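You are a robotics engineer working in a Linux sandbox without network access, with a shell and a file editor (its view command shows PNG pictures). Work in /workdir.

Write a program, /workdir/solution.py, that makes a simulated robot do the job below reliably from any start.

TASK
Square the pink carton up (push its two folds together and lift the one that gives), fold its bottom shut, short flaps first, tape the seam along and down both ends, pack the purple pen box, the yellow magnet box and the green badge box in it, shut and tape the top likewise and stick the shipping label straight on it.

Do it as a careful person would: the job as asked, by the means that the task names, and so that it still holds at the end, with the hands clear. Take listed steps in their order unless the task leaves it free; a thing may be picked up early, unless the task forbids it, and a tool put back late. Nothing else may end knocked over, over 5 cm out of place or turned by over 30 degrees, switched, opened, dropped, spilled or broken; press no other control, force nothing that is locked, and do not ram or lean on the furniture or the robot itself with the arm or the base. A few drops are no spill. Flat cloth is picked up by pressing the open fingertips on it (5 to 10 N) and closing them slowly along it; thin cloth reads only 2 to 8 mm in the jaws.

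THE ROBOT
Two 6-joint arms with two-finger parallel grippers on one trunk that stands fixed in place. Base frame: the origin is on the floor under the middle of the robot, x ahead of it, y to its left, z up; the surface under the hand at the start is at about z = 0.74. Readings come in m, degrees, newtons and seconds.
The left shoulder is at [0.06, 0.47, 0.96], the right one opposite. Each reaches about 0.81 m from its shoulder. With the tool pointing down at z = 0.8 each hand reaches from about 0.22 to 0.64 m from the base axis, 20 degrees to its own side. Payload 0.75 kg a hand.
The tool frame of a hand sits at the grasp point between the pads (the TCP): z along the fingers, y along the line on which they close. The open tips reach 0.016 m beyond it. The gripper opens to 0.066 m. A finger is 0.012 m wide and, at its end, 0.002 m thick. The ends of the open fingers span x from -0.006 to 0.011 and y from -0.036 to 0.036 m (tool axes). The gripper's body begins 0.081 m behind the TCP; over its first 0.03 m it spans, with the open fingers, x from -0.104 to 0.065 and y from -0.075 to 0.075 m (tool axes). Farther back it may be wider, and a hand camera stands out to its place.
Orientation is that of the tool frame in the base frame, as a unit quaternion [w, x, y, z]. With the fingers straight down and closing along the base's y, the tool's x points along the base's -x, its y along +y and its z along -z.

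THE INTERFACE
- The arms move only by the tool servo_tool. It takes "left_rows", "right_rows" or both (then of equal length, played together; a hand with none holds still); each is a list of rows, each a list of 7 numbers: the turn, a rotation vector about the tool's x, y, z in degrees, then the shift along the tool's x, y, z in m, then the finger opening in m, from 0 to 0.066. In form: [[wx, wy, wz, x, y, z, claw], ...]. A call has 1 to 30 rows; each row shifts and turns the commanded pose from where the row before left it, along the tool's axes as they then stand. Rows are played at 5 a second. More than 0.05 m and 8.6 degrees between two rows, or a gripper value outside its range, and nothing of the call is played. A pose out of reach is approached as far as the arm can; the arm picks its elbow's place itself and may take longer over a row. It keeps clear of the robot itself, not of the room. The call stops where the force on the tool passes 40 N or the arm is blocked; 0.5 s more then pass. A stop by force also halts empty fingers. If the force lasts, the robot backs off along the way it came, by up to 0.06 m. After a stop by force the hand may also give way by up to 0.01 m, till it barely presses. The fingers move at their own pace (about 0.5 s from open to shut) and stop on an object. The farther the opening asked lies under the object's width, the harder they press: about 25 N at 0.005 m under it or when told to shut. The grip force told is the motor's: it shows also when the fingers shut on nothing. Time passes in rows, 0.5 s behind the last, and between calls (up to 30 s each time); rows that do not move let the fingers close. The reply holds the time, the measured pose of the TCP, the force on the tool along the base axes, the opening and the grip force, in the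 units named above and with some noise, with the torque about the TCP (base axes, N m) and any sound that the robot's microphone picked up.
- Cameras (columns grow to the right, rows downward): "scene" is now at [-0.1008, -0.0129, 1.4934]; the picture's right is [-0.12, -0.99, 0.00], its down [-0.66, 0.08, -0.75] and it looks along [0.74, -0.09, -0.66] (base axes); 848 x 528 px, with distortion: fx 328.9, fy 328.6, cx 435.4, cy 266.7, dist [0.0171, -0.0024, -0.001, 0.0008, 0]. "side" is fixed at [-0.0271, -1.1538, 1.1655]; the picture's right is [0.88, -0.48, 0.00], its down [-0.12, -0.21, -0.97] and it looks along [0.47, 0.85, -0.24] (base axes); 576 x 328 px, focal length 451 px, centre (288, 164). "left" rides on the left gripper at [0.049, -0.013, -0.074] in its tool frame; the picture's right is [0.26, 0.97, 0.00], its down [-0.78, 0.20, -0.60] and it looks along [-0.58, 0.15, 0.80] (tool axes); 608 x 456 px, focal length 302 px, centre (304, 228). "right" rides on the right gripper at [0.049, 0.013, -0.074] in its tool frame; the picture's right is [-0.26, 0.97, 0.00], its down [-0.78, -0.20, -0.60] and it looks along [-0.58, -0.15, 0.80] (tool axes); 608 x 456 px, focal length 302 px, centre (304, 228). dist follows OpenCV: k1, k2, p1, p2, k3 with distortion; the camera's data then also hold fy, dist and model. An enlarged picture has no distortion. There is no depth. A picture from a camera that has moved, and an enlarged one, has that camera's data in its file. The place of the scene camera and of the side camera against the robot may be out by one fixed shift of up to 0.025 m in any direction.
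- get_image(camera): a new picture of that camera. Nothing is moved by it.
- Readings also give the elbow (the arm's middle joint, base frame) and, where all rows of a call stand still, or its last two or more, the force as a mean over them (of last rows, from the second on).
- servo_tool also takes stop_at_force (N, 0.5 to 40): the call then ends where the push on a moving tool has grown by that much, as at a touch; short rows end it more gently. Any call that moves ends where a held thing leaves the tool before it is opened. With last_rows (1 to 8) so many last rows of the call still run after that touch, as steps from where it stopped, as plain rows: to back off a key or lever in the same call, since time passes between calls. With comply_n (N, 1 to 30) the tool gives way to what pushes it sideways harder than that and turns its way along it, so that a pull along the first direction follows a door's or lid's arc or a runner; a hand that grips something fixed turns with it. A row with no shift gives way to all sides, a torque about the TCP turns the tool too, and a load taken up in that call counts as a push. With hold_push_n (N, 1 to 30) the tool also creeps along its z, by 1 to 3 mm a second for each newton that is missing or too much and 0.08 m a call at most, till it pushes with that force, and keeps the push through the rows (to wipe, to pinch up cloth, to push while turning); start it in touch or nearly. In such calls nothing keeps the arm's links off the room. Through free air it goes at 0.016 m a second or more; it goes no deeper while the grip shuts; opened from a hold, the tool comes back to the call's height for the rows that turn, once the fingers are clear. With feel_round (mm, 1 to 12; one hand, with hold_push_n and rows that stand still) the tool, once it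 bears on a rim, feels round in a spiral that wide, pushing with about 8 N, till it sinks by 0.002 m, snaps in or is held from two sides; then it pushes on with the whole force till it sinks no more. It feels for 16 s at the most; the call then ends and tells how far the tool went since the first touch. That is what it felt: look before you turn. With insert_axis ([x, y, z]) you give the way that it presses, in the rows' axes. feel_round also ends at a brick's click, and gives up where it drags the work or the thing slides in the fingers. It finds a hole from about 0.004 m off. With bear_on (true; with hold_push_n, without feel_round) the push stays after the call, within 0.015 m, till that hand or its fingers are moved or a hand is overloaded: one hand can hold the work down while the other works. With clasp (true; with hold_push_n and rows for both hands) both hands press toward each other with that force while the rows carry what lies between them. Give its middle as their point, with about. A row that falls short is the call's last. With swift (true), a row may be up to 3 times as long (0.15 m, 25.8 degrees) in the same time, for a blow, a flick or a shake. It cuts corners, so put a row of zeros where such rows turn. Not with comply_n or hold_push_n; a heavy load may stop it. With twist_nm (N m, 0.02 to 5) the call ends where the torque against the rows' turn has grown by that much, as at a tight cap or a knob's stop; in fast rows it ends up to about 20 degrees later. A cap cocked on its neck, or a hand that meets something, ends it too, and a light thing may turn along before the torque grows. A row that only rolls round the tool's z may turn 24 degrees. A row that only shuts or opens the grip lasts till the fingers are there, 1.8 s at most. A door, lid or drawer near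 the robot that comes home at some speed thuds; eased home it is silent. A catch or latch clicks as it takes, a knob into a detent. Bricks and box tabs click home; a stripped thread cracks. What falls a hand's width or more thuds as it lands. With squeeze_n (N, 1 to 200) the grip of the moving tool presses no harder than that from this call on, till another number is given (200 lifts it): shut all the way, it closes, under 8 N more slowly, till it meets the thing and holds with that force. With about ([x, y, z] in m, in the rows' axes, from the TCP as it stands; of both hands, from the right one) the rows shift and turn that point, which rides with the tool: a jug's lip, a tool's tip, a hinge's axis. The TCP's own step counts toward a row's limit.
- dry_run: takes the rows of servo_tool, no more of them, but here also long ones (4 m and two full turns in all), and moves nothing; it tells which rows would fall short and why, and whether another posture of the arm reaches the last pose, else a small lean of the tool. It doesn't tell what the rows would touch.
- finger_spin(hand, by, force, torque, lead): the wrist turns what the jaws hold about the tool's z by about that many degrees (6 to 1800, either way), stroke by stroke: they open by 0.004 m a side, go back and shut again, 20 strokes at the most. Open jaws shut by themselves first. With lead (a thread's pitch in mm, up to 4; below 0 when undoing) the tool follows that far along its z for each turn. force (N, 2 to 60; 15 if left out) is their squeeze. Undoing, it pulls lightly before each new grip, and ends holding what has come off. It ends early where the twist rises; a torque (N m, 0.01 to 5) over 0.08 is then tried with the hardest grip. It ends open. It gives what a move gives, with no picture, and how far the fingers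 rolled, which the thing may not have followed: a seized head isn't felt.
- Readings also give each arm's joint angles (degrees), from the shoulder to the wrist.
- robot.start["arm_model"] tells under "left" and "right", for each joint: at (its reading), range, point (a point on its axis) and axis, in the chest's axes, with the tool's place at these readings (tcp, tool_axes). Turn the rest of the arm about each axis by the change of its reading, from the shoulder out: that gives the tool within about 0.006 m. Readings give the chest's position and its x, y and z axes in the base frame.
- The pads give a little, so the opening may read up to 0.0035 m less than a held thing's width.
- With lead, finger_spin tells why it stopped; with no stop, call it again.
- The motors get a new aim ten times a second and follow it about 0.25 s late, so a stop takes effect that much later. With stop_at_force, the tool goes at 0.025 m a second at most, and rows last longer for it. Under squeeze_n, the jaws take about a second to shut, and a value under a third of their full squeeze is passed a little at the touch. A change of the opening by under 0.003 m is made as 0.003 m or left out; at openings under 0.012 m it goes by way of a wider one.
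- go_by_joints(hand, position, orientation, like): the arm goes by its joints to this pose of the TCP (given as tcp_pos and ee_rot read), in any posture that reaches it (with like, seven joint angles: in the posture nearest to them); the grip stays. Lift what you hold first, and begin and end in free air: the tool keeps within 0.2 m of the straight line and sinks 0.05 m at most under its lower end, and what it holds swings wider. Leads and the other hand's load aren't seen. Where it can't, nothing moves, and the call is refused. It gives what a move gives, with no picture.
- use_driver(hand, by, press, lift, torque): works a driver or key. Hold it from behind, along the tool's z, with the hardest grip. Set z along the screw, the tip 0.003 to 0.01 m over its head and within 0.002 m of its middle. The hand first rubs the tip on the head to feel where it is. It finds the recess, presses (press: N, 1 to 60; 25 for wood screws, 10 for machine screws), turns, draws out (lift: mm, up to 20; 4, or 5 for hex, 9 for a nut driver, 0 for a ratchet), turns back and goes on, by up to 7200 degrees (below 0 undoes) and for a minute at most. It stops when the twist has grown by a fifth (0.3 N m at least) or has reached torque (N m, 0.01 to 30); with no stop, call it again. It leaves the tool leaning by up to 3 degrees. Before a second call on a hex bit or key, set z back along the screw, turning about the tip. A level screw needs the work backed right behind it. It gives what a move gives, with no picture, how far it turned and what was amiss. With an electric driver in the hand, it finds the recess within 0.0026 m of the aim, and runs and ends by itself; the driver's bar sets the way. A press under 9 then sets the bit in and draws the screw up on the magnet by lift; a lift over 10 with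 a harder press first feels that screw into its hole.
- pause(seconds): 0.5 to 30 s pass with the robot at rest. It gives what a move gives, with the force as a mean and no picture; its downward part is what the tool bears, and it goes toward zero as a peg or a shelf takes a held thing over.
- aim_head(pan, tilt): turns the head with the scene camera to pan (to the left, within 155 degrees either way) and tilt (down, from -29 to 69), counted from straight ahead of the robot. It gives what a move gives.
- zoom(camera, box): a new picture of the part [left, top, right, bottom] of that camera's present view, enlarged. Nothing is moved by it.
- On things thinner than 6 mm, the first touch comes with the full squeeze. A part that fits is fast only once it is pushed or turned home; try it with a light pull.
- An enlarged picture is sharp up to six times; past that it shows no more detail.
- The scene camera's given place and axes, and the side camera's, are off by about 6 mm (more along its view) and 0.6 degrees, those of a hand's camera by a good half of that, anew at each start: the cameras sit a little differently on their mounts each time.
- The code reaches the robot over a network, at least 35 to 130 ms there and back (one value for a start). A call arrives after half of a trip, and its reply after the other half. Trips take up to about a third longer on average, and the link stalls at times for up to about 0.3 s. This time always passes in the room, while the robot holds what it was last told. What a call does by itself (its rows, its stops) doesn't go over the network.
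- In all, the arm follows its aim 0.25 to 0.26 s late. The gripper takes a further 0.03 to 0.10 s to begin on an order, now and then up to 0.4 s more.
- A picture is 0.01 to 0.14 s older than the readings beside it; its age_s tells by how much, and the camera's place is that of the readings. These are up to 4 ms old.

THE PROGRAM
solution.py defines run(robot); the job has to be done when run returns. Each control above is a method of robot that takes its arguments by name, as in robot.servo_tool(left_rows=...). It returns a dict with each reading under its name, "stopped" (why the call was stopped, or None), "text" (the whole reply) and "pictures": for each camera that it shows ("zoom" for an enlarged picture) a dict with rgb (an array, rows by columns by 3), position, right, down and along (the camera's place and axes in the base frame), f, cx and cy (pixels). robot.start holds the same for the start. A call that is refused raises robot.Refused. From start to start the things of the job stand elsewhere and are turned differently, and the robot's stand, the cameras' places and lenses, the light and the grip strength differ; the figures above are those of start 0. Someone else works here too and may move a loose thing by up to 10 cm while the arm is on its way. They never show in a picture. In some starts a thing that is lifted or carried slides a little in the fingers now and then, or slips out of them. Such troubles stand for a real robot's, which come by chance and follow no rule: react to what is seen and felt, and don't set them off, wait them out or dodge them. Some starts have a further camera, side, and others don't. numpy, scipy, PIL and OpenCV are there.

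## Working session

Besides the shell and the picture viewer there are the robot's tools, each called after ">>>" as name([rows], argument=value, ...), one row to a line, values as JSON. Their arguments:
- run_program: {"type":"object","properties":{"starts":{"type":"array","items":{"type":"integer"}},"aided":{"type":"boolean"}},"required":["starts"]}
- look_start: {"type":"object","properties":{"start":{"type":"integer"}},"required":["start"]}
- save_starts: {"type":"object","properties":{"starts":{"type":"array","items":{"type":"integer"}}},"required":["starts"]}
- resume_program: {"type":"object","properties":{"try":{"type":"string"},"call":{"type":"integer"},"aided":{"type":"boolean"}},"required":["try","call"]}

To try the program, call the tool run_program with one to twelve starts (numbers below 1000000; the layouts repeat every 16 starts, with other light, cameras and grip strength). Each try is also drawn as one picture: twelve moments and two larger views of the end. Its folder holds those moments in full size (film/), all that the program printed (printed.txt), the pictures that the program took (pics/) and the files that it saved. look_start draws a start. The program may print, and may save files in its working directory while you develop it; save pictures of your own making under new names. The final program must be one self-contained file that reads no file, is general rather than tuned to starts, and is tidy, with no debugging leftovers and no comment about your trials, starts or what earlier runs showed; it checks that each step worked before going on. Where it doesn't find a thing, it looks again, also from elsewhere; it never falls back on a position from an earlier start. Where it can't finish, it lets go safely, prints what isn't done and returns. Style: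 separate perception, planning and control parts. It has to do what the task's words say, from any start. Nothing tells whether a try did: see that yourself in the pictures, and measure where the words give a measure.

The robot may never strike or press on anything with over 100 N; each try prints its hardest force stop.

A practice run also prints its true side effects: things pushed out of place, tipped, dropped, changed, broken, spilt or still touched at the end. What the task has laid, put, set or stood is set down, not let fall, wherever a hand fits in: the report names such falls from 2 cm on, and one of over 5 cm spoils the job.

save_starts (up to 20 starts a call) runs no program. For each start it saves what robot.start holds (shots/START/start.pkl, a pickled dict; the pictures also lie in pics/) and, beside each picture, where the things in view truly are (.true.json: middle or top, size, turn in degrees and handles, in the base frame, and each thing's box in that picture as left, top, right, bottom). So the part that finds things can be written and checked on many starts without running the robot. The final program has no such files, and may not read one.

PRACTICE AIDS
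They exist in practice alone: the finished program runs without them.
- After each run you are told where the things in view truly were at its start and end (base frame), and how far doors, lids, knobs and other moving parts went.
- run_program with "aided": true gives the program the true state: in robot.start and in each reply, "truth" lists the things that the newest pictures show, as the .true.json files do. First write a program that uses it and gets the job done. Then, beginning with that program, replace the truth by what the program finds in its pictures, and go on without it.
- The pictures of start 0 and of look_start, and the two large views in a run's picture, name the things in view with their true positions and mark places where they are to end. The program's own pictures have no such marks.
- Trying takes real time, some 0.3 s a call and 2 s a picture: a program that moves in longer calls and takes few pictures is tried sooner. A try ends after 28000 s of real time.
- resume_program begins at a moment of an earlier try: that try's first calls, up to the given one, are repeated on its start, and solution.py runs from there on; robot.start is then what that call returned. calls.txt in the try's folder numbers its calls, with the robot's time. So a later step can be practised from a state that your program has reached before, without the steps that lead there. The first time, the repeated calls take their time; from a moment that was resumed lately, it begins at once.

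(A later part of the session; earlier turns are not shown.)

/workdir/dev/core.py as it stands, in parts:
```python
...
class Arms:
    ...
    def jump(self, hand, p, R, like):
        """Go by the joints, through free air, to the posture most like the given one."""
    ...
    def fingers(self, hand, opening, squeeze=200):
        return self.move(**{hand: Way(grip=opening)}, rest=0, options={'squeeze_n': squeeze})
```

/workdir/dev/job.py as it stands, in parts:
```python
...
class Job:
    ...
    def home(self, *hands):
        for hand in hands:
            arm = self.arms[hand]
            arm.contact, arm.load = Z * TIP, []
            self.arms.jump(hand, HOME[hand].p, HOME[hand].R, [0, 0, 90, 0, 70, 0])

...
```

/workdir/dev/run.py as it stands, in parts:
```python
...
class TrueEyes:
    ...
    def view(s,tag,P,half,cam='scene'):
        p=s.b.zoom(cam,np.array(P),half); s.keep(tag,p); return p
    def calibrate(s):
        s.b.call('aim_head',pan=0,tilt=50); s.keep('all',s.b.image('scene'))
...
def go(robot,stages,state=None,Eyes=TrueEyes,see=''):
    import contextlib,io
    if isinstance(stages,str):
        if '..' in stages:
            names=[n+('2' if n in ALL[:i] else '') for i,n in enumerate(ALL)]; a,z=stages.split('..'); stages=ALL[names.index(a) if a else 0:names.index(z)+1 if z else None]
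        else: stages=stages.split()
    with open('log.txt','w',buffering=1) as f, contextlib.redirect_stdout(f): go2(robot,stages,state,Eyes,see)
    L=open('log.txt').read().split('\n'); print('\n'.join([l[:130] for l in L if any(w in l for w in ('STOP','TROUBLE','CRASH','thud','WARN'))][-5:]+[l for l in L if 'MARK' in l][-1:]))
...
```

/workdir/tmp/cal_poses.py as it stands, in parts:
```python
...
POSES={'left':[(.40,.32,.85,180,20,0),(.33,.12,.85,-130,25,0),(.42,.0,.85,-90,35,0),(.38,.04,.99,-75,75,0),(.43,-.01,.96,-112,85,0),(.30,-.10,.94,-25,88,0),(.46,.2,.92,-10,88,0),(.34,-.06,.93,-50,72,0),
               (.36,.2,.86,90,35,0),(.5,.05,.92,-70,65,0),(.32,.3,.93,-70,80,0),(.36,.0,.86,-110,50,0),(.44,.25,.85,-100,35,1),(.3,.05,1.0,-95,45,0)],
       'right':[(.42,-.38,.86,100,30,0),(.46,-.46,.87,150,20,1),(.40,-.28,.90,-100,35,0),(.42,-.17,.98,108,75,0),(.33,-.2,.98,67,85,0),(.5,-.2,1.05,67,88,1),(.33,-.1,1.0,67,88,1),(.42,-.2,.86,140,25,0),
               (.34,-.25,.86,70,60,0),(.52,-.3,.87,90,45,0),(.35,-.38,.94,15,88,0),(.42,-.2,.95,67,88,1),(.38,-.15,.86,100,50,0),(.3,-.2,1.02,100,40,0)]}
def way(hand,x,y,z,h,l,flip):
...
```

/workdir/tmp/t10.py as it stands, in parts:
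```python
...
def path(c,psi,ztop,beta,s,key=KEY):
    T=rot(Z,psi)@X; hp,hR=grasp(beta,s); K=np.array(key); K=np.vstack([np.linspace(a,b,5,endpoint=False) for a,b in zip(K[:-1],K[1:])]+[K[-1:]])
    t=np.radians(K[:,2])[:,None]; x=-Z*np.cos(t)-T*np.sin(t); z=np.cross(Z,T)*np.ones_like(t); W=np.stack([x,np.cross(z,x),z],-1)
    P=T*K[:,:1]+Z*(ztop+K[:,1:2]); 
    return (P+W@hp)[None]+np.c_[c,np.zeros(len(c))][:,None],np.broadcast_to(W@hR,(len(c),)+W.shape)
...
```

```bash
cd /workdir; sed -n 1,230p dev/job.py
```

```text
from plan import *

# ----------------------------------------------------------------- the job

HOME = {hand: Way(np.array([0.33, 0.47 * s, 1.09]), leaning(X, 12), OPEN, np.zeros(3)) for hand, s in HANDS.items()}


def require(condition, trouble):
    if not condition:
        raise Trouble(trouble)


def part(plans, first, last=None):
    return {hand: ways[first:last] for hand, ways in plans.items()}


class Job:
    def __init__(self, arms, eyes):
        self.arms, self.eyes = arms, eyes

    # ---- moves that every step uses

    def enter(self, **ways):
        """Bring hands through free air to the first of their ways, in the posture that suits them all."""
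        for hand, w in ways.items():
            posture, room = best_posture(hand, w)
            print('   room', hand, round(room))
            require(posture is not None, f'the {hand} arm does not reach its work')
            require(self.arms.jump(hand, w[0].p, w[0].R, posture), f'the {hand} arm was stopped on its way')
        self.arms.move(**{hand: w[0] for hand, w in ways.items()})
        self.arms.settle(*ways)

    def home(self, *hands):
        for hand in hands:
            arm = self.arms[hand]
            arm.contact, arm.load = Z * TIP, []
            self.arms.jump(hand, HOME[hand].p, HOME[hand].R, [0, 0, 90, 0, 70, 0])

    def bear(self, *hands, rounds=3, most=0.012):
        """Shift the hands' ways along their push to where they meet the work, so that the push is as planned."""
        before = self.arms[hands[0]].way.p
        for _ in range(rounds):
            arms = [self.arms[hand] for hand in hands]
            past = np.mean([(arm.tip - arm.way.p - arm.way.R @ arm.contact) @ unit(arm.way.push) for arm in arms])
            print('   bear', hands, round(past * 1000))
            if abs(past) < 0.002:
                break
            step = np.clip(past, -most, most)
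            self.arms.move(**{arm.hand: Way(arm.way.p + unit(arm.way.push) * step) for arm in arms}, speed=0.05)
        return self.arms[hands[0]].way.p - before

    def ease(self, *hands):
        return self.arms.move(**{hand: Way(push=np.zeros(3)) for hand in hands})

    # ---- the steps

    def survey(self):
        self.home(*HANDS)
        self.eyes.calibrate()
        self.front = max(0.40, self.eyes.table_edge() + 0.095)
        self.boxes = {name: self.eyes.box(name) for name in BOXES}
        self.label = self.eyes.label()
        self.gun = self.eyes.gun()

    def obstacles(self, but):
        feeder = Place(self.label.at(0.012), self.label.yaw), (0.145, 0.12)
        return [(box, BOXES[name]) for name, box in self.boxes.items() if name != but] + [feeder]

    def pick(self, name, pitch, then=()):
        """Take a box in the left hand; gives the box's frame, and the pitch and roll of the hand on it."""
        for attempt in range(5):
            box, lean, roll = choose_box_grip(self.boxes[name], BOXES[name], self.obstacles(name), pitch)
            self.enter(left=[plan_box_grip(box, lean, roll, above, OPEN) for above in (0.09, 0, 0.09)] + list(then))
            seen = self.boxes[name] = self.eyes.box_under_hand(name, box)
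            if np.linalg.norm(seen.middle - box.middle) > 0.025 or abs(wrap(seen.yaw - box.yaw, 90)) > 12:
                continue
            box = Place(seen.middle, box.yaw + wrap(seen.yaw - box.yaw, 90))
            self.arms.move(left=plan_box_grip(box, lean, roll, 0.045))
            self.arms.settle('left')
            if self.arms.move(left=plan_box_grip(box, lean, roll, -0.002), speed=0.07):
                self.arms.fingers('left', SHUT, 12)
                print('   gap', self.arms['left'].gap)
                if self.arms['left'].gap > BOXES[name][1] - 0.008:
                    return box, lean, roll
            self.arms.fingers('left', OPEN)
            self.arms.shift('left', Z * 0.09)
        raise Trouble(f'the {name} box could not be picked up')

    def clear_table(self):
        for name in sorted(BOXES, key=lambda name: -self.boxes[name].middle[1]):
            if outline(self.boxes[name], BOXES[name])[:, 1].min() > 0.21:
                continue
            box, lean, roll = self.pick(name, 0)
            spot = plan_parking(box, BOXES[name], self.obstacles(name))
            self.arms.move(left=[plan_box_grip(box, lean, roll, 0.055), plan_box_grip(spot, lean, roll, 0.055),
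                                 plan_box_grip(spot, lean, roll, 0.012)], turn=60)
            self.arms.move(left=plan_box_grip(spot, lean, roll, -0.003), speed=0.04)
            self.arms.fingers('left', OPEN)
            self.arms.shift('left', Z * 0.09)
            self.boxes[name] = spot
        self.home('left')

    def place_flat(self):
        goal = Place(np.array([self.front, -0.11, TABLE]), -90)
        for attempt in range(4):
            self.flat = flat = self.eyes.flat_carton()
            print('   flat', flat)
            if np.linalg.norm(flat.middle - goal.middle) < 0.018 and abs(flat.yaw - goal.yaw) < 5:
                return
            plans = {hand: plan_drag(flat, goal, hand) for hand in HANDS}
            self.enter(**plans)
            self.arms.move(**part(plans, 1, 3))
            self.arms.move(**part(plans, 3, -2), speed=0.06, turn=15)
            self.arms.move(**part(plans, -2))
            self.home(*HANDS)
        raise Trouble('the flat carton could not be drawn into place')

    def square(self):
        arms, flat = self.arms, self.flat
        u, span = flat.u, LENGTH + WIDTH + CARD
        for hand in HANDS:
            arms[hand].contact = fold_contact(hand)
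        fold = flat.at(-LENGTH / 2 - CARD / 2, 0, 0.004)
        far = fold + u * span + Z * 0.005
        self.enter(left=[plan_fold(flat, 'left', fold - u * 0.02 + Z * z, lean) for z, lean in ((0.09, 20), (0, 10), (0, 47))],
                   right=[plan_fold(flat, 'right', far + u * 0.02 + Z * z, 10) for z in (0.09, 0)])
        arms.move(left=plan_fold(flat, 'left', fold - u * 0.018 + Z * 0.015, 10), right=plan_fold(flat, 'right', far + u * 0.018 + Z * 0.015, 10))
        arms.settle(*HANDS)
        arms.move(left=plan_fold(flat, 'left', fold - u * 0.018, 10, -Z * 3), right=plan_fold(flat, 'right', far + u * 0.018, 10, -Z * 1), speed=0.05)
        arms.move(left=plan_fold(flat, 'left', fold, 10, u * 6 - Z * 3), right=plan_fold(flat, 'right', far, 10, -u * 6), speed=0.04)
        self.see(('touch',))

        def press(tilt, force, more):
            way = u * cosd(tilt) + Z * sind(tilt)
            arms.move(left=plan_fold(flat, 'left', fold, 23.6 + tilt + more, u * force - Z * 5),
                      right=plan_fold(flat, 'right', fold + rot(flat.a, -tilt) @ (far - fold), 17.4 - tilt + more, -way * force),
                      speed=0.06, turn=15)
            self.see(('press', tilt, force, more))
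            return np.linalg.norm(arms['right'].tip - arms['left'].tip)

        shut = press(10, 6, -12)
        sweeps = [(force, more * sign) for force, sign in ((9, 1), (10.5, -1), (12, 1)) for more in (-9, -6, -3, 0, 3, 6, 9)]
        require(any(press(12, force, more) < shut - 0.011 for force, more in sweeps), 'the carton does not open')

        for angle in (45, 60, 75, 92):
            share = min(1, (angle - 25) / 55)
            moved = fold + u * 0.06 * share
            arms.move(left=plan_fold(flat, 'left', moved, 38 + 9 * share, u * 5 - Z * 1.5),
                      right=plan_corner(flat, moved, angle, -u * 3 - Z * angle / 30), speed=0.08, rest=0)
        self.moved = moved + u * ((arms['left'].tip - moved) @ u)

    def overbend(self):
        arms, flat, moved, u = self.arms, self.flat, self.moved, self.flat.u
        arms.move(right=plan_corner(flat, moved, 94, -u * 2 - Z * 7), speed=0.06)
        arms.show('92'); self.eyes.peek('92')
        left = arms['left'].way
        arms.move(left=[lifted(left, -u * 0.04), lifted(left, -u * 0.12 + Z * 0.2)])
        arms.move(right=plan_corner(flat, moved, 106, -u * 1 - Z * 9), speed=0.05)
        arms.show('106', ['right']); self.eyes.peek('106')
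        arms.move(right=[plan_corner(flat, moved + u * 0.01, angle, -Z * 8) for angle in (120, 130, 138)], speed=0.06)
        arms.show('over', ['right'])
        self.eyes.peek('over')
        arms.call('pause', seconds=4)
        arms.move(right=[lifted(plan_corner(flat, moved, angle, 0), (u + Z) * off)
                         for angle, off in ((130, 0.01), (115, 0.02), (100, 0.03), (85, 0.05))], speed=0.1)
        self.home(*HANDS)
        self.eyes.peek('free')

    def clasp_and_turn(self, plan, start, goal):
        arms, plans = self.arms, {hand: plan(start, goal, hand) for hand in HANDS}
        self.enter(**plans)
        arms.move(**part(plans, 1, 2))
        arms.settle(*HANDS)
        arms.move(**part(plans, 2, 3), speed=0.04)
        self.bear(*HANDS)
        arms.show('clasp'); self.eyes.peek('clasp')
        arms.move(**part(plans, 3, -3), speed=0.08, turn=30)
        arms.show('low'); self.eyes.peek('low')
        arms.move(**part(plans, -3, -2), speed=0.03)
        arms.show('down'); self.eyes.peek('down')
        arms.move(**part(plans, -2), speed=0.1)
        self.home(*HANDS)
        self.carton = goal

    def stand_up(self):
        tube = self.eyes.lying_tube()
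        require(tube.middle[2] > 0.815, 'the tube is not square')
        arms, goal = self.arms, Place(np.array([self.front, -0.055, ON_FLAPS]), -72)
        ways = plan_stand_up(tube, goal)
        self.enter(left=ways)
        arms.move(left=ways[1])
        arms.settle('left')
        arms.move(left=ways[2], speed=0.08)
        arms.fingers('left', SHUT, 15)
        arms.show('pinch', ['left']); self.eyes.peek('pinch')
        arms.move(left=ways[3:8], speed=0.1, turn=30)
        arms.show('swing', ['left']); self.eyes.peek('swing')
        arms.move(left=ways[8], speed=0.03)
        arms.show('down', ['left']); self.eyes.peek('down')
        arms.fingers('left', 0.04)
        arms.move(left=ways[9:], speed=0.1)
        self.home('left')
        self.carton = goal
        self.eyes.peek('stood')

    def turn_over(self):
        carton = self.eyes.open_carton(self.carton)[0]
        self.clasp_and_turn(plan_turn_over, carton, Place(np.array([self.front - 0.015, 0, UPRIGHT]), -20))

    def spread_flaps(self):
        self.carry(Place(self.carton.middle + Y * 0.015, self.carton.yaw), True)

    def pack(self):
        arms = self.arms
        for name in BOXES:
            self.carton = carton = self.eyes.open_carton(self.carton)[0]
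            self.boxes[name] = self.eyes.box(name)
            box, lean, roll = self.pick(name, PACKING[name][2], [plan_packing(carton, name, above) for above in (0.21, 0.11, 0)])
            arms.move(left=[plan_box_grip(box, lean, roll, 0.21), plan_packing(carton, name, 0.21), plan_packing(carton, name, 0.11)], turn=50)
            arms.settle('left')
            arms.show('over', ['left']); self.eyes.peek('over', carton.middle, 0.2); self.eyes.keep('in_' + name, arms.image('left'))
            arms.move(left=[plan_packing(carton, name, *step) for step in ((0.07,), (0.02,), (-0.002, 1.5))], speed=0.06)
            arms.show('in', ['left']); self.eyes.peek('in', carton.middle, 0.2); print(self.eyes.box(name))
            arms.fingers('left', min(OPEN, BOXES[name][1] + 0.012))
            arms.move(left=[plan_packing(carton, name, above) for above in (0.02, 0.07, 0.11, 0.21)], speed=0.1)
            self.home('left')
            print(self.eyes.box(name)); del self.boxes[name]

    def carry(self, goal, bend):
        """Pinch both long flaps, draw the carton to goal and, if asked, bend the flaps outward."""
```

```bash
cd /workdir; sed -n 230,440p dev/job.py
```

```text
        """Pinch both long flaps, draw the carton to goal and, if asked, bend the flaps outward."""
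        arms = self.arms
        carton, flaps = self.eyes.open_carton(self.carton)
        plans = {hand: plan_carry(carton, goal, hand, float(np.clip(-flaps[hand], -10, 35)), bend) for hand in HANDS}
        take, draw, bent, leave = ({hand: plans[hand][k] for hand in HANDS} for k in range(4))
        self.enter(**{hand: sum(plans[hand], []) for hand in HANDS})
        arms.move(**take, speed=0.08)
        arms.move(**{hand: Way(grip=SHUT) for hand in HANDS}, rest=5, options={'squeeze_n': 12})
        arms.show('pinch')
        arms.move(**draw, speed=0.08, turn=25)
        arms.move(**{hand: Way(grip=0.03) for hand in HANDS}, options={'squeeze_n': 200})
        if bend:
            arms.move(**bent, speed=0.06, rest=8)
        arms.move(**leave, speed=0.08)
        self.home(*HANDS)
        self.carton = goal

    def to_side(self):
        self.carry(Place(np.array([self.front + 0.01, -0.055, self.carton.middle[2]]), -72), self.carton.middle[2] > UPRIGHT)

    def to_work(self):
        self.carry(Place(np.array([self.front, -0.105, self.carton.middle[2]]), -23), False)

    def shut_short(self):
        arms, near = self.arms, 148 if self.carton.middle[2] > UPRIGHT else 138
        self.carton = carton = self.eyes.open_carton(self.carton)[0]
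        ways = {'left': plan_short_flap(carton, 'left', near), 'right': plan_short_flap(carton, 'right', 148)}
        self.enter(**{hand: [lifted(w[0], Z * 0.04)] + w for hand, w in ways.items()})
        arms.move(**ways, speed=0.06, turn=30)
        arms.show('short'); self.eyes.peek('short')
        arms.call('pause', seconds=25)
        arms.move(**{hand: [lifted(w[5], Z * 0.005), lifted(w[4], Z * 0.02), lifted(w[4], Z * 0.11)] for hand, w in ways.items()}, speed=0.08)
        self.home(*HANDS)

    def shut_long(self):
        arms = self.arms
        self.carton = carton = self.eyes.open_carton(self.carton)[0]
        packed = carton.middle[2] < ON_FLAPS
        plans = {'left': plan_wedge(carton) if packed else plan_back_stop(carton), 'right': plan_first_flap(carton)}
        climb = plan_climb(carton) if packed else []
        self.enter(right=plans['right'], left=plans['left'] + climb + plan_second_flap(carton) + plan_straddle(carton))
        arms.move(**part(plans, 1, 3), speed=0.06)
        arms.show('wedge', ['left']); self.eyes.peek('wedge')
        arms.move(**part(plans, 3), speed=0.06)
        arms.show('first')
        self.carton = carton = self.eyes.open_carton(self.carton)[0]
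        held = arms['right'].way
        arms.move(left=plan_climb(carton) if packed else plans['left'][1])
        arms.move(left=plan_second_flap(carton), right=[held._replace(push=held.push + carton.a * brace) for brace in (0, 1.5, 3.5, 2, 0)], speed=0.05)
        arms.show('long')
        arms.call('pause', seconds=5)
        self.carton = carton = self.eyes.open_carton(self.carton)[0]
        straddle = plan_straddle(carton)
        arms.move(left=straddle[:-2], speed=0.1)
        arms.settle('left')
        arms.move(left=straddle[-2:], speed=0.05)
        arms.move(right=[lifted(held, Z * 0.01), lifted(held, Z * 0.1 - carton.a * 0.06)])
        self.home('right')
        arms.show('straddle', ['left']); self.eyes.peek('straddle')

    def take_gun(self):
        arms, right = self.arms, self.arms['right']
        self.gun = self.eyes.gun()
        down, up = plan_gun_lift(self.gun)
        arms.jump('right', down[0].p, down[0].R, [-11, 10, 105, -170, -60, -10])
        arms.move(right=down[:2])
        arms.settle('right')
        arms.move(right=down[2], speed=0.05)
        arms.fingers('right', SHUT)
        arms.show('grip', ['right'])
        self.hold = Hold(GRIP_AXES.T @ -GUN_GRIP, GRIP_AXES.T)
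        arms.move(right=up[:-1], speed=0.1, turn=25, rest=0)
        right.contact, right.load = self.hold.roller, [(self.hold.roller + self.hold.axes @ GUN_MASS, -Z * GUN_WEIGHT)]
        arms.move(right=[up[-1], plan_tape(self.carton, self.hold, 0.19, 0.02, 0, a=-0.12), plan_tape(self.carton, self.hold, 0.17, 0.03, -15)])
        arms.settle('right')
        self.sight_gun()

    def sight_gun(self):
        right = self.arms['right']
        before = self.hold
        self.hold = gun_hold(right.p, right.R, *self.eyes.held_gun(*held_gun(self.hold, right.p, right.R)))
        right.contact = self.hold.roller
        print('   hold', np.round((self.hold.roller - before.roller) * 1000), np.round(rotvec(self.hold.axes @ before.axes.T), 1))

    def roll(self, *stances, **how):
        """Take the gun through stances along its track; gives what was heard."""
        self.arms.sounds = ''
        ways = [plan_tape(self.track, self.hold, *stance) for stance in stances]
        require(self.arms.move(right=ways, **{'speed': 0.035, **how}), 'the tape gun was stopped')
        self.see(str(stances[-1]))
        return self.arms.sounds

    def see(self, tag):
        pass

    def follow_surface(self):
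        self.track = Place(self.track.middle + self.bear('right'), self.track.yaw)

    def press_on(self, stance, where):
        """Bring the track nearer to the work till the tape is heard to take."""
        for _ in range(6):
            if 'rip' in self.roll(stance, rest=2):
                return
            self.track = Place(self.track.middle + unit(self.arms['right'].way.push) * 0.005, self.track.yaw)
        raise Trouble(f'the tape does not take on {where}')

    def tape_far_end(self):
        self.track = self.carton
        for attempt in range(4):
            self.roll((0.162, -0.045, -15), speed=0.06)
            self.arms.settle('right')
            if 'rip' in self.roll((0.136, -0.047, -15, -3.3), (0.136, -0.045, -15, -3.5), (0.136, -0.02, -14, -3.7, -1.5), speed=0.03):
                break
            self.roll((0.162, -0.02, -15))
            self.track = Place(self.track.at(-0.008), self.track.yaw)
        else:
            raise Trouble('the tape does not take on the far end')
        self.roll((0.136, 0.008, -10, -3, -1.5), (0.132, 0.032, -5, -1.5, -1), (0.108, 0.03, 5, -1), (0.097, 0.014, 12, -1, 1),
                  (0.097, 0.012, 15, -0.5, 6), speed=0.03)
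        self.follow_surface()
        self.roll((0.04, 0.012, 25, 0, 6))

    def tape_top(self):
        arms = self.arms
        beside = plan_side_hold(self.carton)
        arms.move(left=beside[:-1], speed=0.12)
        arms.move(left=beside[-1], speed=0.05)
        for u, tilt in ((-0.03, 38), (-0.09, 54)):
            self.follow_surface()
            self.roll((u, 0.012, tilt, 0, 6))
        self.follow_surface()

    def tape_near_end(self):
        arms, right = self.arms, self.arms['right']
        for u in np.arange(-0.11, -0.2, -0.012).round(3).tolist():
            self.roll((u, 0.012, 55, 0, 6))
            if right.tip[2] < (right.way.p + right.way.R @ right.contact)[2] - 0.006:
                break
        else:
            raise Trouble('the roller does not find the near edge')
        self.track = Place(self.track.at(u - 0.009 + 0.136), self.track.yaw)
        self.roll((-0.137, -0.032, 56))
        arms.move(left=Way(push=arms['left'].way.push - self.carton.u * 2.5))
        self.press_on((-0.136, -0.032, 56, 3, 1), 'the near end')
        heard = self.roll((-0.136, -0.061, 58, 4.2, 1.5), speed=0.03)
        for tilt in (48, 43, 38, 33, 28):
            if 'snap' not in heard:
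                heard = self.roll((-0.136, -0.059, tilt, 3), turn=12)
        self.roll((-0.155, -0.052, 42), (-0.18, -0.02, 42), (-0.18, 0.05, 35), speed=0.08)
        arms.move(left=[Way(push=np.zeros(3)), lifted(arms['left'].way, Z * 0.1 + self.carton.a * 0.05)])
        self.home('left')

    def return_gun(self):
        arms, right = self.arms, self.arms['right']
        down, up = plan_gun_lift(self.gun)
        over = plan_tape(self.carton, self.hold, -0.05, 0.06, 25)
        arms.move(right=[over._replace(R=rot(self.carton.u, 16) @ over.R), plan_tape(self.carton, self.hold, 0.14, 0.05, 20, a=-0.13), up[-1]])
        arms.move(right=up[-2], speed=0.05)
        right.contact, right.load = Z * TIP, []
        arms.move(right=up[-3::-1] + [down[2]._replace(grip=SHUT, push=-Z * 2)], speed=0.1, turn=25)
        arms.show('laid', ['right'])
        arms.fingers('right', 0.05)
        arms.move(right=down[1::-1], speed=0.1)
        self.home('right')

    def take_label(self):
        arms = self.arms
        self.carton = self.eyes.open_carton(self.carton)[0]
        self.label = label = self.eyes.label()
        take = [plan_label_grip(label, u, z, 18, 0.03) for u, z in ((-0.04, 0.08), (-0.03, 0), (0.012, 0))]
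        peel = [plan_label_grip(label, u, z, 18) for u, z in ((0.012, 0.03), (0, 0.08), (-0.06, 0.14))]
        self.enter(left=take + peel + plan_laying(self.carton))
        arms.move(left=take[1])
        arms.settle('left')
        self.eyes.keep('label', arms.image('left'))
        arms.move(left=take[2], speed=0.04)
        arms.fingers('left', SHUT)
        arms.show('pinch', ['left'])
        arms.move(left=peel, speed=0.05)

    def stick_label(self):
        arms, lay, spot = self.arms, plan_laying(self.carton), label_spot(self.carton)

        def press(*us):
            for u in us:
                arms.move(right=[plan_smoothing(spot, u, *step) for step in ((0.018,), (0, 6), (0, 6))], speed=0.06)
                if u != 0:
                    arms.move(right=plan_smoothing(spot, u, 0.018), rest=0)

        arms.move(left=lay[:2])
        arms.settle('left')
        self.eyes.peek('label', spot.middle, 0.15)
        arms.move(left=lay[2:5], speed=0.03)
        self.enter(right=[plan_smoothing(spot, 0.04, 0.08), plan_smoothing(spot, -0.04, 0)])
        press(0.04, 0)
        arms.move(left=lay[5], rest=3)
        arms.move(left=lay[6], speed=0.04)
        arms.move(left=lay[7])
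        self.home('left')
        arms.move(right=plan_smoothing(spot, 0, 0.018), rest=0)
        press(-0.04)
        arms.move(right=plan_smoothing(spot, -0.04, 0.1))
        self.home('right')
        self.eyes.peek('end', self.carton.middle, 0.16)
```

```bash
cd /workdir; cat dev/run.py dev/lab.py dev/cart.py dev/gunx.py dev/go.sh dev/log.sh dev/tail.sh tmp/vs.py
```

```text
from lab import *
import job, plan
from plan import *
SEE=False
class TrueEyes:
    """Takes the pictures, answers from the truth, and keeps both for work on the vision."""
    def __init__(s,b): s.b=b; s.k=0
    def keep(s,tag,pic,**more):
        pickle.dump(dict(tag=tag,pic=pic,truth=s.b.tr,arms={h:(s.b[h].p,s.b[h].R,s.b[h].q,s.b[h].gap) for h in HANDS},**more),open(f'v{s.b.n:03d}_{tag}.pkl','wb'))
    def view(s,tag,P,half,cam='scene'):
        p=s.b.zoom(cam,np.array(P),half); s.keep(tag,p); return p
    def calibrate(s):
        s.b.call('aim_head',pan=0,tilt=50); s.keep('all',s.b.image('scene'))
    def table_edge(s): return 0.33 if s.label().middle[0]>0.7 else 0.28
    def thing(s,word): return [t for n,t in s.b.seen.items() if word in n][0]
    def box(s,name):
        t=s.thing(name); return Place(np.array(t['centre']),t['yaw'])
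    def box_under_hand(s,name,guess):
        s.keep('hand_'+name,s.b.image('left')); return s.box(name)
    def label(s):
        t=s.thing('label'); return Place(np.array(t['centre']),t['yaw']+90)
    def gun(s):
        try: P,R=geo.gunpose(s.thing('gun')); return Place(P,heading(R[:,0]))
        except IndexError: return Place(geo.GUN_P,10)
    def held_gun(s,roller,axes):
        s.view('gun',roller+Z*0.08,0.2); gp,gR=gunx.inhand(s.b); r=s.b['right']; return r.p+r.R@gp,r.R@gR
    def flat_carton(s):
        s.view('flat',[0.45,-0.19,0.74],0.24); c,R,th=cart.pose(s.b.tr); u=unit(R[:,0]*[1,1,0])
        return Place((c-u*0.085)*[1,1,0]+Z*TABLE,heading(u))
    def lying_tube(s):
        c,R,th=s.peek('tube'); return Place(c,heading(R[:,0]))
    def flaps(s,R):
        e=R[:,2]; side='bottom' if e[2]>0 else 'top'; out={}
        return side
    def open_carton(s,guess):
        c,R,th=s.peek('carton',guess.middle+Z*0.03,0.2); yaw=guess.yaw+wrap(heading(R[:,0])-guess.yaw,180)+(th-90)/2*0
        P=Place(c*[1,1,0]+Z*guess.middle[2],yaw); side='bottom' if R[2,2]>0 else 'top'; F={'left':-15,'right':-15}
        for n,t in s.b.tr.items():
            if n.endswith(side+' flap'):
                d=np.array(t['pivot'])-c
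                F[('left' if d@P.a>0 else 'right') if abs(d@P.a)>abs(d@P.u) else 'far' if d@P.u>0 else 'near']=t['now']
        return P,F
    def peek(s,tag,c=(0.42,-0.13,0.86),half=0.25,cam='scene'):
        s.view(tag,c,half,cam)
        try:
            c,R,th=cart.pose(s.b.tr)
            print(tag,'C',mm(c),'hd %.0f'%heading(R[:,0]),'e',np.round(R[:,2],2),'th %.0f'%th,' '.join(''.join(w[0] for w in n.split()[2:4])+':%.0f'%t['now'] for n,t in sorted(s.b.tr.items()) if n.endswith('flap') and abs(t['now'])>2))
            return c,R,th
        except Exception as e: print(tag,'no pose',e)
def go(robot,stages,state=None,Eyes=TrueEyes,see=''):
    import contextlib,io
    if isinstance(stages,str):
        if '..' in stages:
            names=[n+('2' if n in ALL[:i] else '') for i,n in enumerate(ALL)]; a,z=stages.split('..'); stages=ALL[names.index(a) if a else 0:names.index(z)+1 if z else None]
        else: stages=stages.split()
    with open('log.txt','w',buffering=1) as f, contextlib.redirect_stdout(f): go2(robot,stages,state,Eyes,see)
    L=open('log.txt').read().split('\n'); print('\n'.join([l[:130] for l in L if any(w in l for w in ('STOP','TROUBLE','CRASH','thud','WARN'))][-5:]+[l for l in L if 'MARK' in l][-1:]))
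def go2(robot,stages,state,Eyes,SEE):
    b=Lab(robot,state); j=job.Job(b,Eyes(b))
    j.__dict__.update(b.mem.get('job',{})); j.eyes.__dict__.update(b.mem.get('eyes',{})); b.pics.update(b.mem.get('pics',{})); b.seen={**b.mem.get('seen',{}),**b.seen}
    def mark(name):
        b.mem.update(job={k:v for k,v in j.__dict__.items() if k not in('arms','eyes','mark','see')},eyes={k:v for k,v in j.eyes.__dict__.items() if k not in ('b','arms')},pics=b.pics,seen=b.seen); b.mark(name)
    j.mark=mark
    if SEE: j.see=lambda tag: gsee(j,tag,(b['right'].tip-j.carton.middle)@j.carton.u) if isinstance(tag,str) else fsee(j,tag)
    for i,st in enumerate(stages):
        name=st if isinstance(st,str) else st.__name__
        try: getattr(j,st)() if isinstance(st,str) else st(j)
        except Trouble as e: print('TROUBLE',name,e); j.eyes.peek('trouble'); return
        except Exception as e:
            import traceback; print('CRASH',repr(e),[(f.name,f.lineno) for f in traceback.extract_tb(e.__traceback__)][-3:]); return
        done=j.__dict__.setdefault('done',[]); done.append(name); mark(name+('2' if done.count(name)>1 else ''))
def gsee(j,tag,at=0.1,cam='side',half=0.13):
    b=j.arms; c=j.carton; r=b['right']; B=np.array([c.u,c.a,Z])
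    j.eyes.view(tag,c.at(at,0,0.05),half,cam)
    try:
        cc,R,th=cart.pose(b.tr); P,tl,ro=gunx.truegun(b,-c.u); cc=cc+Z*LID
        print(tag.replace(' ','')[:22],'true',mm(B@(P-cc)),'model',mm(B@(held_gun(j.hold,r.p,r.R,r.way.push)[0]-cc)),'err',mm(B@(r.tip-r.way.p-r.way.R@r.contact)),'F',np.round(B@r.force).astype(int),'tilt %.0f roll %.0f'%(tl,ro),'mv',mm(B@(cc-c.middle))[:2],'hd %.0f'%(wrap(heading(R[:,0])-c.yaw,180)),'gap %.0f'%(r.gap*1000))
    except Exception as e: print(tag,'?',e)
SEAL='to_side shut_short to_work shut_long take_gun tape_far_end tape_top tape_near_end return_gun'.split()
ALL='survey clear_table place_flat square overbend stand_up'.split()+SEAL+'turn_over spread_flaps pack'.split()+SEAL+['take_label','stick_label']

def fsee(j,tag):
    b=j.arms; f=j.flat; B=np.array([f.u,f.a,Z]); l,r=b['left'],b['right']
    j.eyes.view('sq',f.at(0.085,0,0.03),0.2)
    c,R,th=cart.pose(b.tr); t=np.radians(th); d=R@[np.cos(t),np.sin(t),0]
    lf=c-R[:,0]*0.122-d*0.087; rf=c+R[:,0]*0.122+d*0.087
    print(*tag,'th %.1f'%th,'L-fold',mm(B@(l.tip-lf)),'R-fold',mm(B@(r.tip-rf)),'foldz',mm([lf[2]-TABLE,rf[2]-TABLE]),'du',mm((lf-f.at(-.122))@f.u),'hd %.0f'%(heading(R[:,0])-f.yaw),'F',np.round(B@l.force).astype(int),np.round(B@r.force).astype(int),'d',mm(np.linalg.norm(l.tip-r.tip)))
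from core import *
import pickle, json
import cart, gunx, geo
np.set_printoptions(precision=3,suppress=True,linewidth=200)
mm=lambda v:np.round(np.asarray(v)*1000).astype(int)
class Lab(Arms):
    def __init__(s,robot,state=None):
        super().__init__(robot); s.n=0; s.mem={}; s.pics={}; s.tr={t['name']:t for t in robot.start.get('truth',[])}; s.seen=dict(s.tr); s.t=0
        if state:
            d=pickle.load(open(state,'rb')); s.n,s.mem=d['n'],d['mem']
            if 'arm' in d: s.arm=d['arm']
            else:
                for h in HANDS:
                    s[h].aim=d['cmd'][h]; s[h].grip=d['grip'][h]; s[h].way=Way(*d['cmd'][h],d['grip'][h],np.zeros(3))
    def mark(s,name):
        pickle.dump(dict(arm=s.arm,n=s.n,mem=s.mem),open(name+'.pkl','wb')); print('MARK',name,'call',s.n,'t',s.t)
    def call(s,name,**kw):
        k=len(s.sounds); r=super().call(name,**kw); s.n+=1; s.t=r.get('t',s.t)
        if 'truth' in r: s.tr={t['name']:t for t in r['truth']}; s.seen.update(s.tr)
        if r.get('stopped'): print('   STOP',r['stopped'][:150])
        odd=[l[:160] for l in r['text'].split('\n') if name in('servo_tool','go_by_joints') and not l.startswith(('left_','right_','chest','head','t:','left joints','right joints','stops so far','stopped'))]
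        if odd: print('   NOTE',odd)
        return r
    def pos(s,h): return s[h].p
    def ori(s,h): return s[h].R
    def show(s,tag='',hands=HANDS):
        for h in hands:
            a=s[h]; print(f'{tag:9s}{h[0].upper()}',mm(a.p),'err',mm(a.p-a.way.p),'dq',np.round(a.q-a.joints,1),'F',np.round(a.force).astype(int),'gap %.0f'%(a.gap*1000),'q',np.round(a.q).astype(int))
    def image(s,cam):
        p=s.call('get_image',camera=cam)['pictures'][cam]; s.pics[cam]=p; return p
    def zoom(s,cam,P,half):
        if cam not in s.pics: s.pics[cam]=s.robot.start['pictures'][cam] if cam in s.robot.start.get('pictures',{}) else s.image(cam)
        p=s.pics[cam]; d=np.array(P)-p['position']; k=p['f']/(d@p['along'])
        u,v=p['cx']+k*d@p['right'], p['cy']+k*d@p['down']
        H,W=p['rgb'].shape[:2]; hh=min(half*k,H/2-1); w=hh*W/H
        u=np.clip(u,w,W-w); v=np.clip(v,hh,H-hh)
        return s.call('zoom',camera=cam,box=[int(u-w),int(v-hh),int(u+w),int(v+hh)])['pictures']['zoom']
    def look(s,*a,**k): return cart.look(s,*a,**k)
from bot import *
from geo import *
def model(th):
    t=np.radians(th); d=np.array([np.cos(t),np.sin(t),0]); n=np.array([-np.sin(t),np.cos(t),0])
    W={'front':-0.085*d-0.002*Y,'back':0.085*d+0.002*Y,'left':-0.12*X+0.002*n,'right':0.12*X-0.002*n}
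    m={}
    for k,p in W.items():
        m['pink carton' if k=='front' else f'pink carton {k} wall']=('centre',p)
        e=0.0515 if k in('front','back') else 0.0465
        m[f'pink carton {k} top flap']=('pivot',p-Z*e); m[f'pink carton {k} bottom flap']=('pivot',p+Z*e)
    return m
def pose(tr):
    """centre, axes (u, front->back, toward the BOTTOM flaps), theta"""
    th=[t['now'] if 'back' not in n else 180-t['now'] for n,t in tr.items() if n.startswith('pink') and n.endswith('wall')]
    th=th[0] if th else 90
    m=model(th); A=np.array([v[1] for n,v in m.items() if n in tr]); B=np.array([tr[n][v[0]] for n,v in m.items() if n in tr])
    R=Rot.align_vectors(B-B.mean(0),A-A.mean(0))[0].as_matrix(); c=B.mean(0)-R@A.mean(0)
    return c,R,th
def look(b,tag='',c=(0.44,-0.1,0.87),half=0.24,cam='scene'):
    b.zoom(cam,np.array(c),half)
    try:
        c,R,th=pose(b.tr)
        print(tag,'C',c,'hd %.0f'%np.degrees(np.arctan2(R[1,0],R[0,0])),'e',R[:,2],'th %.1f'%th,' '.join(''.join(w[0] for w in n.split()[2:4])+':%.0f'%t['now'] for n,t in sorted(b.tr.items()) if n.endswith('flap') and abs(t['now'])>2))
        return c,R,th
    except Exception as e: print(tag,'no pose',e)
from bot import *
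from geo import *
def gunname(b): return [n for n in b.tr if 'gun' in n][0]
def inhand(b):
    t=b.tr[gunname(b)]; R=b.ori('right'); p=b.pos('right')
    c=R.T@(t['centre']-p); h=R.T@(t['handles'][0]-p)
    d=c-h; x=unit(d+Y*0.0175); y=unit(-Y+x*x[1]); G=np.column_stack([x,y,np.cross(x,y)])
    return h+G@[0.235,-0.033,0],G
def truegun(b,T):
    """roller, tilt; assumes the gun's plane is upright"""
    t=b.tr[gunname(b)]; c=np.array(t['centre']); h=np.array(t['handles'][0]); d=c-h
    tilt=np.degrees(np.arctan2(-d@T,-d[2])-np.arctan2(0.0175,0.0935))
    x=unit(d)*1.0; z=unit(np.cross(np.cross(d,np.cross(Z,T)),d)); x=rot(z,-np.degrees(np.arctan2(0.0175,0.0935)))@x; y=np.cross(z,x)
    return h+x*0.235-y*0.033,tilt,np.degrees(np.arcsin(z[2]))
def handfor(gp,gR,P,T,tilt):
    """hand pose with roller at P, travel T, handle leaning forward by tilt"""
    x=-Z*np.cos(np.radians(tilt))-T*np.sin(np.radians(tilt)); z=np.cross(Z,T); W=np.column_stack([x,np.cross(z,x),z])
    R=W@gR.T; return P-R@gp,R
def roller(b,gp): return b.pos('right')+b.ori('right')@gp
def grasp(beta,xg=-0.2,depth=0.004):
    b=np.radians(beta); z=np.array([np.cos(b),0,-np.sin(b)]); x=np.array([np.sin(b),0,np.cos(b)])
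    return np.array([xg,0.033,0])+z*depth,frame(z,x=x)
#!/bin/bash
# usage: go.sh "stage stage"|ALL|from..to [RUN_startS/mark] [see]   -> writes solution.py
cd /workdir; dev/snap.sh
S=None; [ -n "$2" ] && S="'/workdir/runs/$2.pkl'"
cat > solution.py <<F
import sys; sys.path.insert(0,'/workdir/dev')
from run import *
def run(robot): go(robot,'$1',$S,see='$3')
F
#!/bin/bash
# usage: log.sh RUN_startS [from-regex] [to-regex] ; GV=exclude regex
f=/workdir/runs/${1:-$(ls -t /workdir/runs | head -1)}/log.txt
if [ -n "$2" ]; then sed -n "/$2/,/${3:-zzzz}/p" $f; else cat $f; fi | grep -v "${GV:-room}" | sed "s/NOTE \['heard: //; s/'\]//" | cut -c1-${W:-140}
#!/bin/bash
# usage: tail.sh N COLS W [glob]
cd /workdir; d=$(ls -d runs/* | tail -1)
python3 dev/sheet.py ${2:-3} ${3:-510} $(ls $d/pics/${4:-*zoom.png} | tail -$1)
import sys,glob,pickle,cv2,numpy as np
from PIL import Image
def sheet(ims,cols,w,out='/workdir/tmp/s.png'):
    h=int(w*528/848); ims=[cv2.resize(i,(w,h),interpolation=cv2.INTER_AREA) for i in ims]
    ims+=[np.zeros_like(ims[0])]*(-len(ims)%cols)
    Image.fromarray(np.vstack([np.hstack(ims[i:i+cols]) for i in range(0,len(ims),cols)])).save(out)
if __name__=='__main__':
    fs=[f for a in sys.argv[3:] for f in sorted(glob.glob('/workdir/runs/'+a))]
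    sheet([pickle.load(open(f,'rb'))['pic']['rgb'] for f in fs],int(sys.argv[1]),int(sys.argv[2])); print(len(fs))
```

```bash
cd /workdir; python3 tmp/cal_poses.py; cat > solution.py <<'EOF'
import sys; sys.path.insert(0,'/workdir/dev'); sys.path.insert(0,'/workdir/tmp')
from run import *
from cal_poses import *
def st(j):
    a=j.arms; e=j.eyes
    j.home(*HANDS); e.calibrate()
    e.view('table',[0.48,-0.08,0.74],0.36)
    e.view('flat',[0.45,-0.19,0.74],0.2); e.view('boxes',[0.5,0.18,0.74],0.17); e.view('gunlying',[0.52,-0.52,0.76],0.13)
    for h in HANDS:
        a.fingers(h,SHUT)
        for k,p in enumerate(POSES[h]):
            w,q,sg=way(h,*p)
            try: a.jump(h,w.p,w.R,q)
            except robot.Refused as ex: print('WARN',h,k,str(ex)[:100]); continue
            print(h,k,a.t); e.view('tip_%s_%02d'%(h,k),a[h].tip,0.085)
        j.home(h)
def run(robot): go(robot,[st])
EOF
```

```text
left (0.4, 0.32, 0.85, 180, 20, 0) -1 [20. 25. 95.  7. 78. 42.] 45 ray 62
left (0.33, 0.12, 0.85, -130, 25, 0) -1 [40. 25. 98. 29. 60. 52.] 45 ray 59
left (0.42, 0.0, 0.85, -90, 35, 0) -1 [44. 38. 79. 37. 44. 56.] 32 ray 52
left (0.38, 0.04, 0.99, -75, 75, 0) -1 [ 41.  12. 118. 120.  39.  -4.] 55 ray 73
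left (0.43, -0.01, 0.96, -112, 85, 0) -1 [32. 48. 69. 90. 79. 21.] 22 ray 102
left (0.3, -0.1, 0.94, -25, 88, 0) -1 [  85.   43.   86. -109.   66.  -56.] 27 ray 52
left (0.46, 0.2, 0.92, -10, 88, 0) -1 [  51.   26.  132. -136.   71.  -44.] 39 ray 50
left (0.34, -0.06, 0.93, -50, 72, 0) -1 [  68.   26.  108. -143.   30.  -63.] 32 ray 48
left (0.36, 0.2, 0.86, 90, 35, 0) -1 [ 53.  36.  80. -20.  93.  34.] 33 ray 40
left (0.5, 0.05, 0.92, -70, 65, 0) -1 [32. 30. 97. 99. 34.  8.] 40 ray 63
left (0.32, 0.3, 0.93, -70, 80, 0) -1 [ -9.   6. 155.  97.  77. -22.] 23 ray 94
left (0.36, 0.0, 0.86, -110, 50, 0) -1 [41. 36. 87. 62. 54. 36.] 34 ray 70
left (0.44, 0.25, 0.85, -100, 35, 1) -1 [  14.   24.  104. -138.  -58. -149.] 26 ray 69
left (0.3, 0.05, 1.0, -95, 45, 0) -1 [ 47.   5. 105.  46.  47.  61.] 65 ray 65
right (0.42, -0.38, 0.86, 100, 30, 0) -1 [ -2.  16. 111.  33.  64.  27.] 54 ray 71
right (0.46, -0.46, 0.87, 150, 20, 1) -1 [  -3.   28.   87. -171.  -83. -149.] 4 ray 70
right (0.4, -0.28, 0.9, -100, 35, 0) -1 [ 41.  30.  83. -21.  96.  35.] 30 ray 45
right (0.42, -0.17, 0.98, 108, 75, 0) -1 [13. 26. 97. 75. 85. 18.] 41 ray 105
right (0.33, -0.2, 0.98, 67, 85, 0) -1 [ 21.  -1. 152. 128.  66. -21.] 26 ray 89
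right (0.5, -0.2, 1.05, 67, 88, 1) 1 [ 11.  13. 115. -69. -62.  -8.] 43 ray 86
right (0.33, -0.1, 1.0, 67, 88, 1) -1 [ 43.   4. 141. -29. -57. 154.] 21 ray 83
right (0.42, -0.2, 0.86, 140, 25, 0) -1 [26. 32. 84. 23. 76. 44.] 38 ray 67
right (0.34, -0.25, 0.86, 70, 60, 0) -1 [ 12.   9. 149. 108.  51. -17.] 29 ray 74
right (0.52, -0.3, 0.87, 90, 45, 0) -1 [ 2. 32. 91. 51. 66. 23.] 38 ray 77
right (0.35, -0.38, 0.94, 15, 88, 0) -1 [  23.    9.  174. -172.   91.  -42.] 3 ray 64
right (0.42, -0.2, 0.95, 67, 88, 1) -1 [ 15.  18. 135. -56. -72. 155.] 20 ray 88
right (0.38, -0.15, 0.86, 100, 50, 0) -1 [ 24.  23. 113.  67.  54.  21.] 47 ray 75
right (0.3, -0.2, 1.02, 100, 40, 0) -1 [ 27. -10. 116.  42.  67.  57.] 59 ray 75
```

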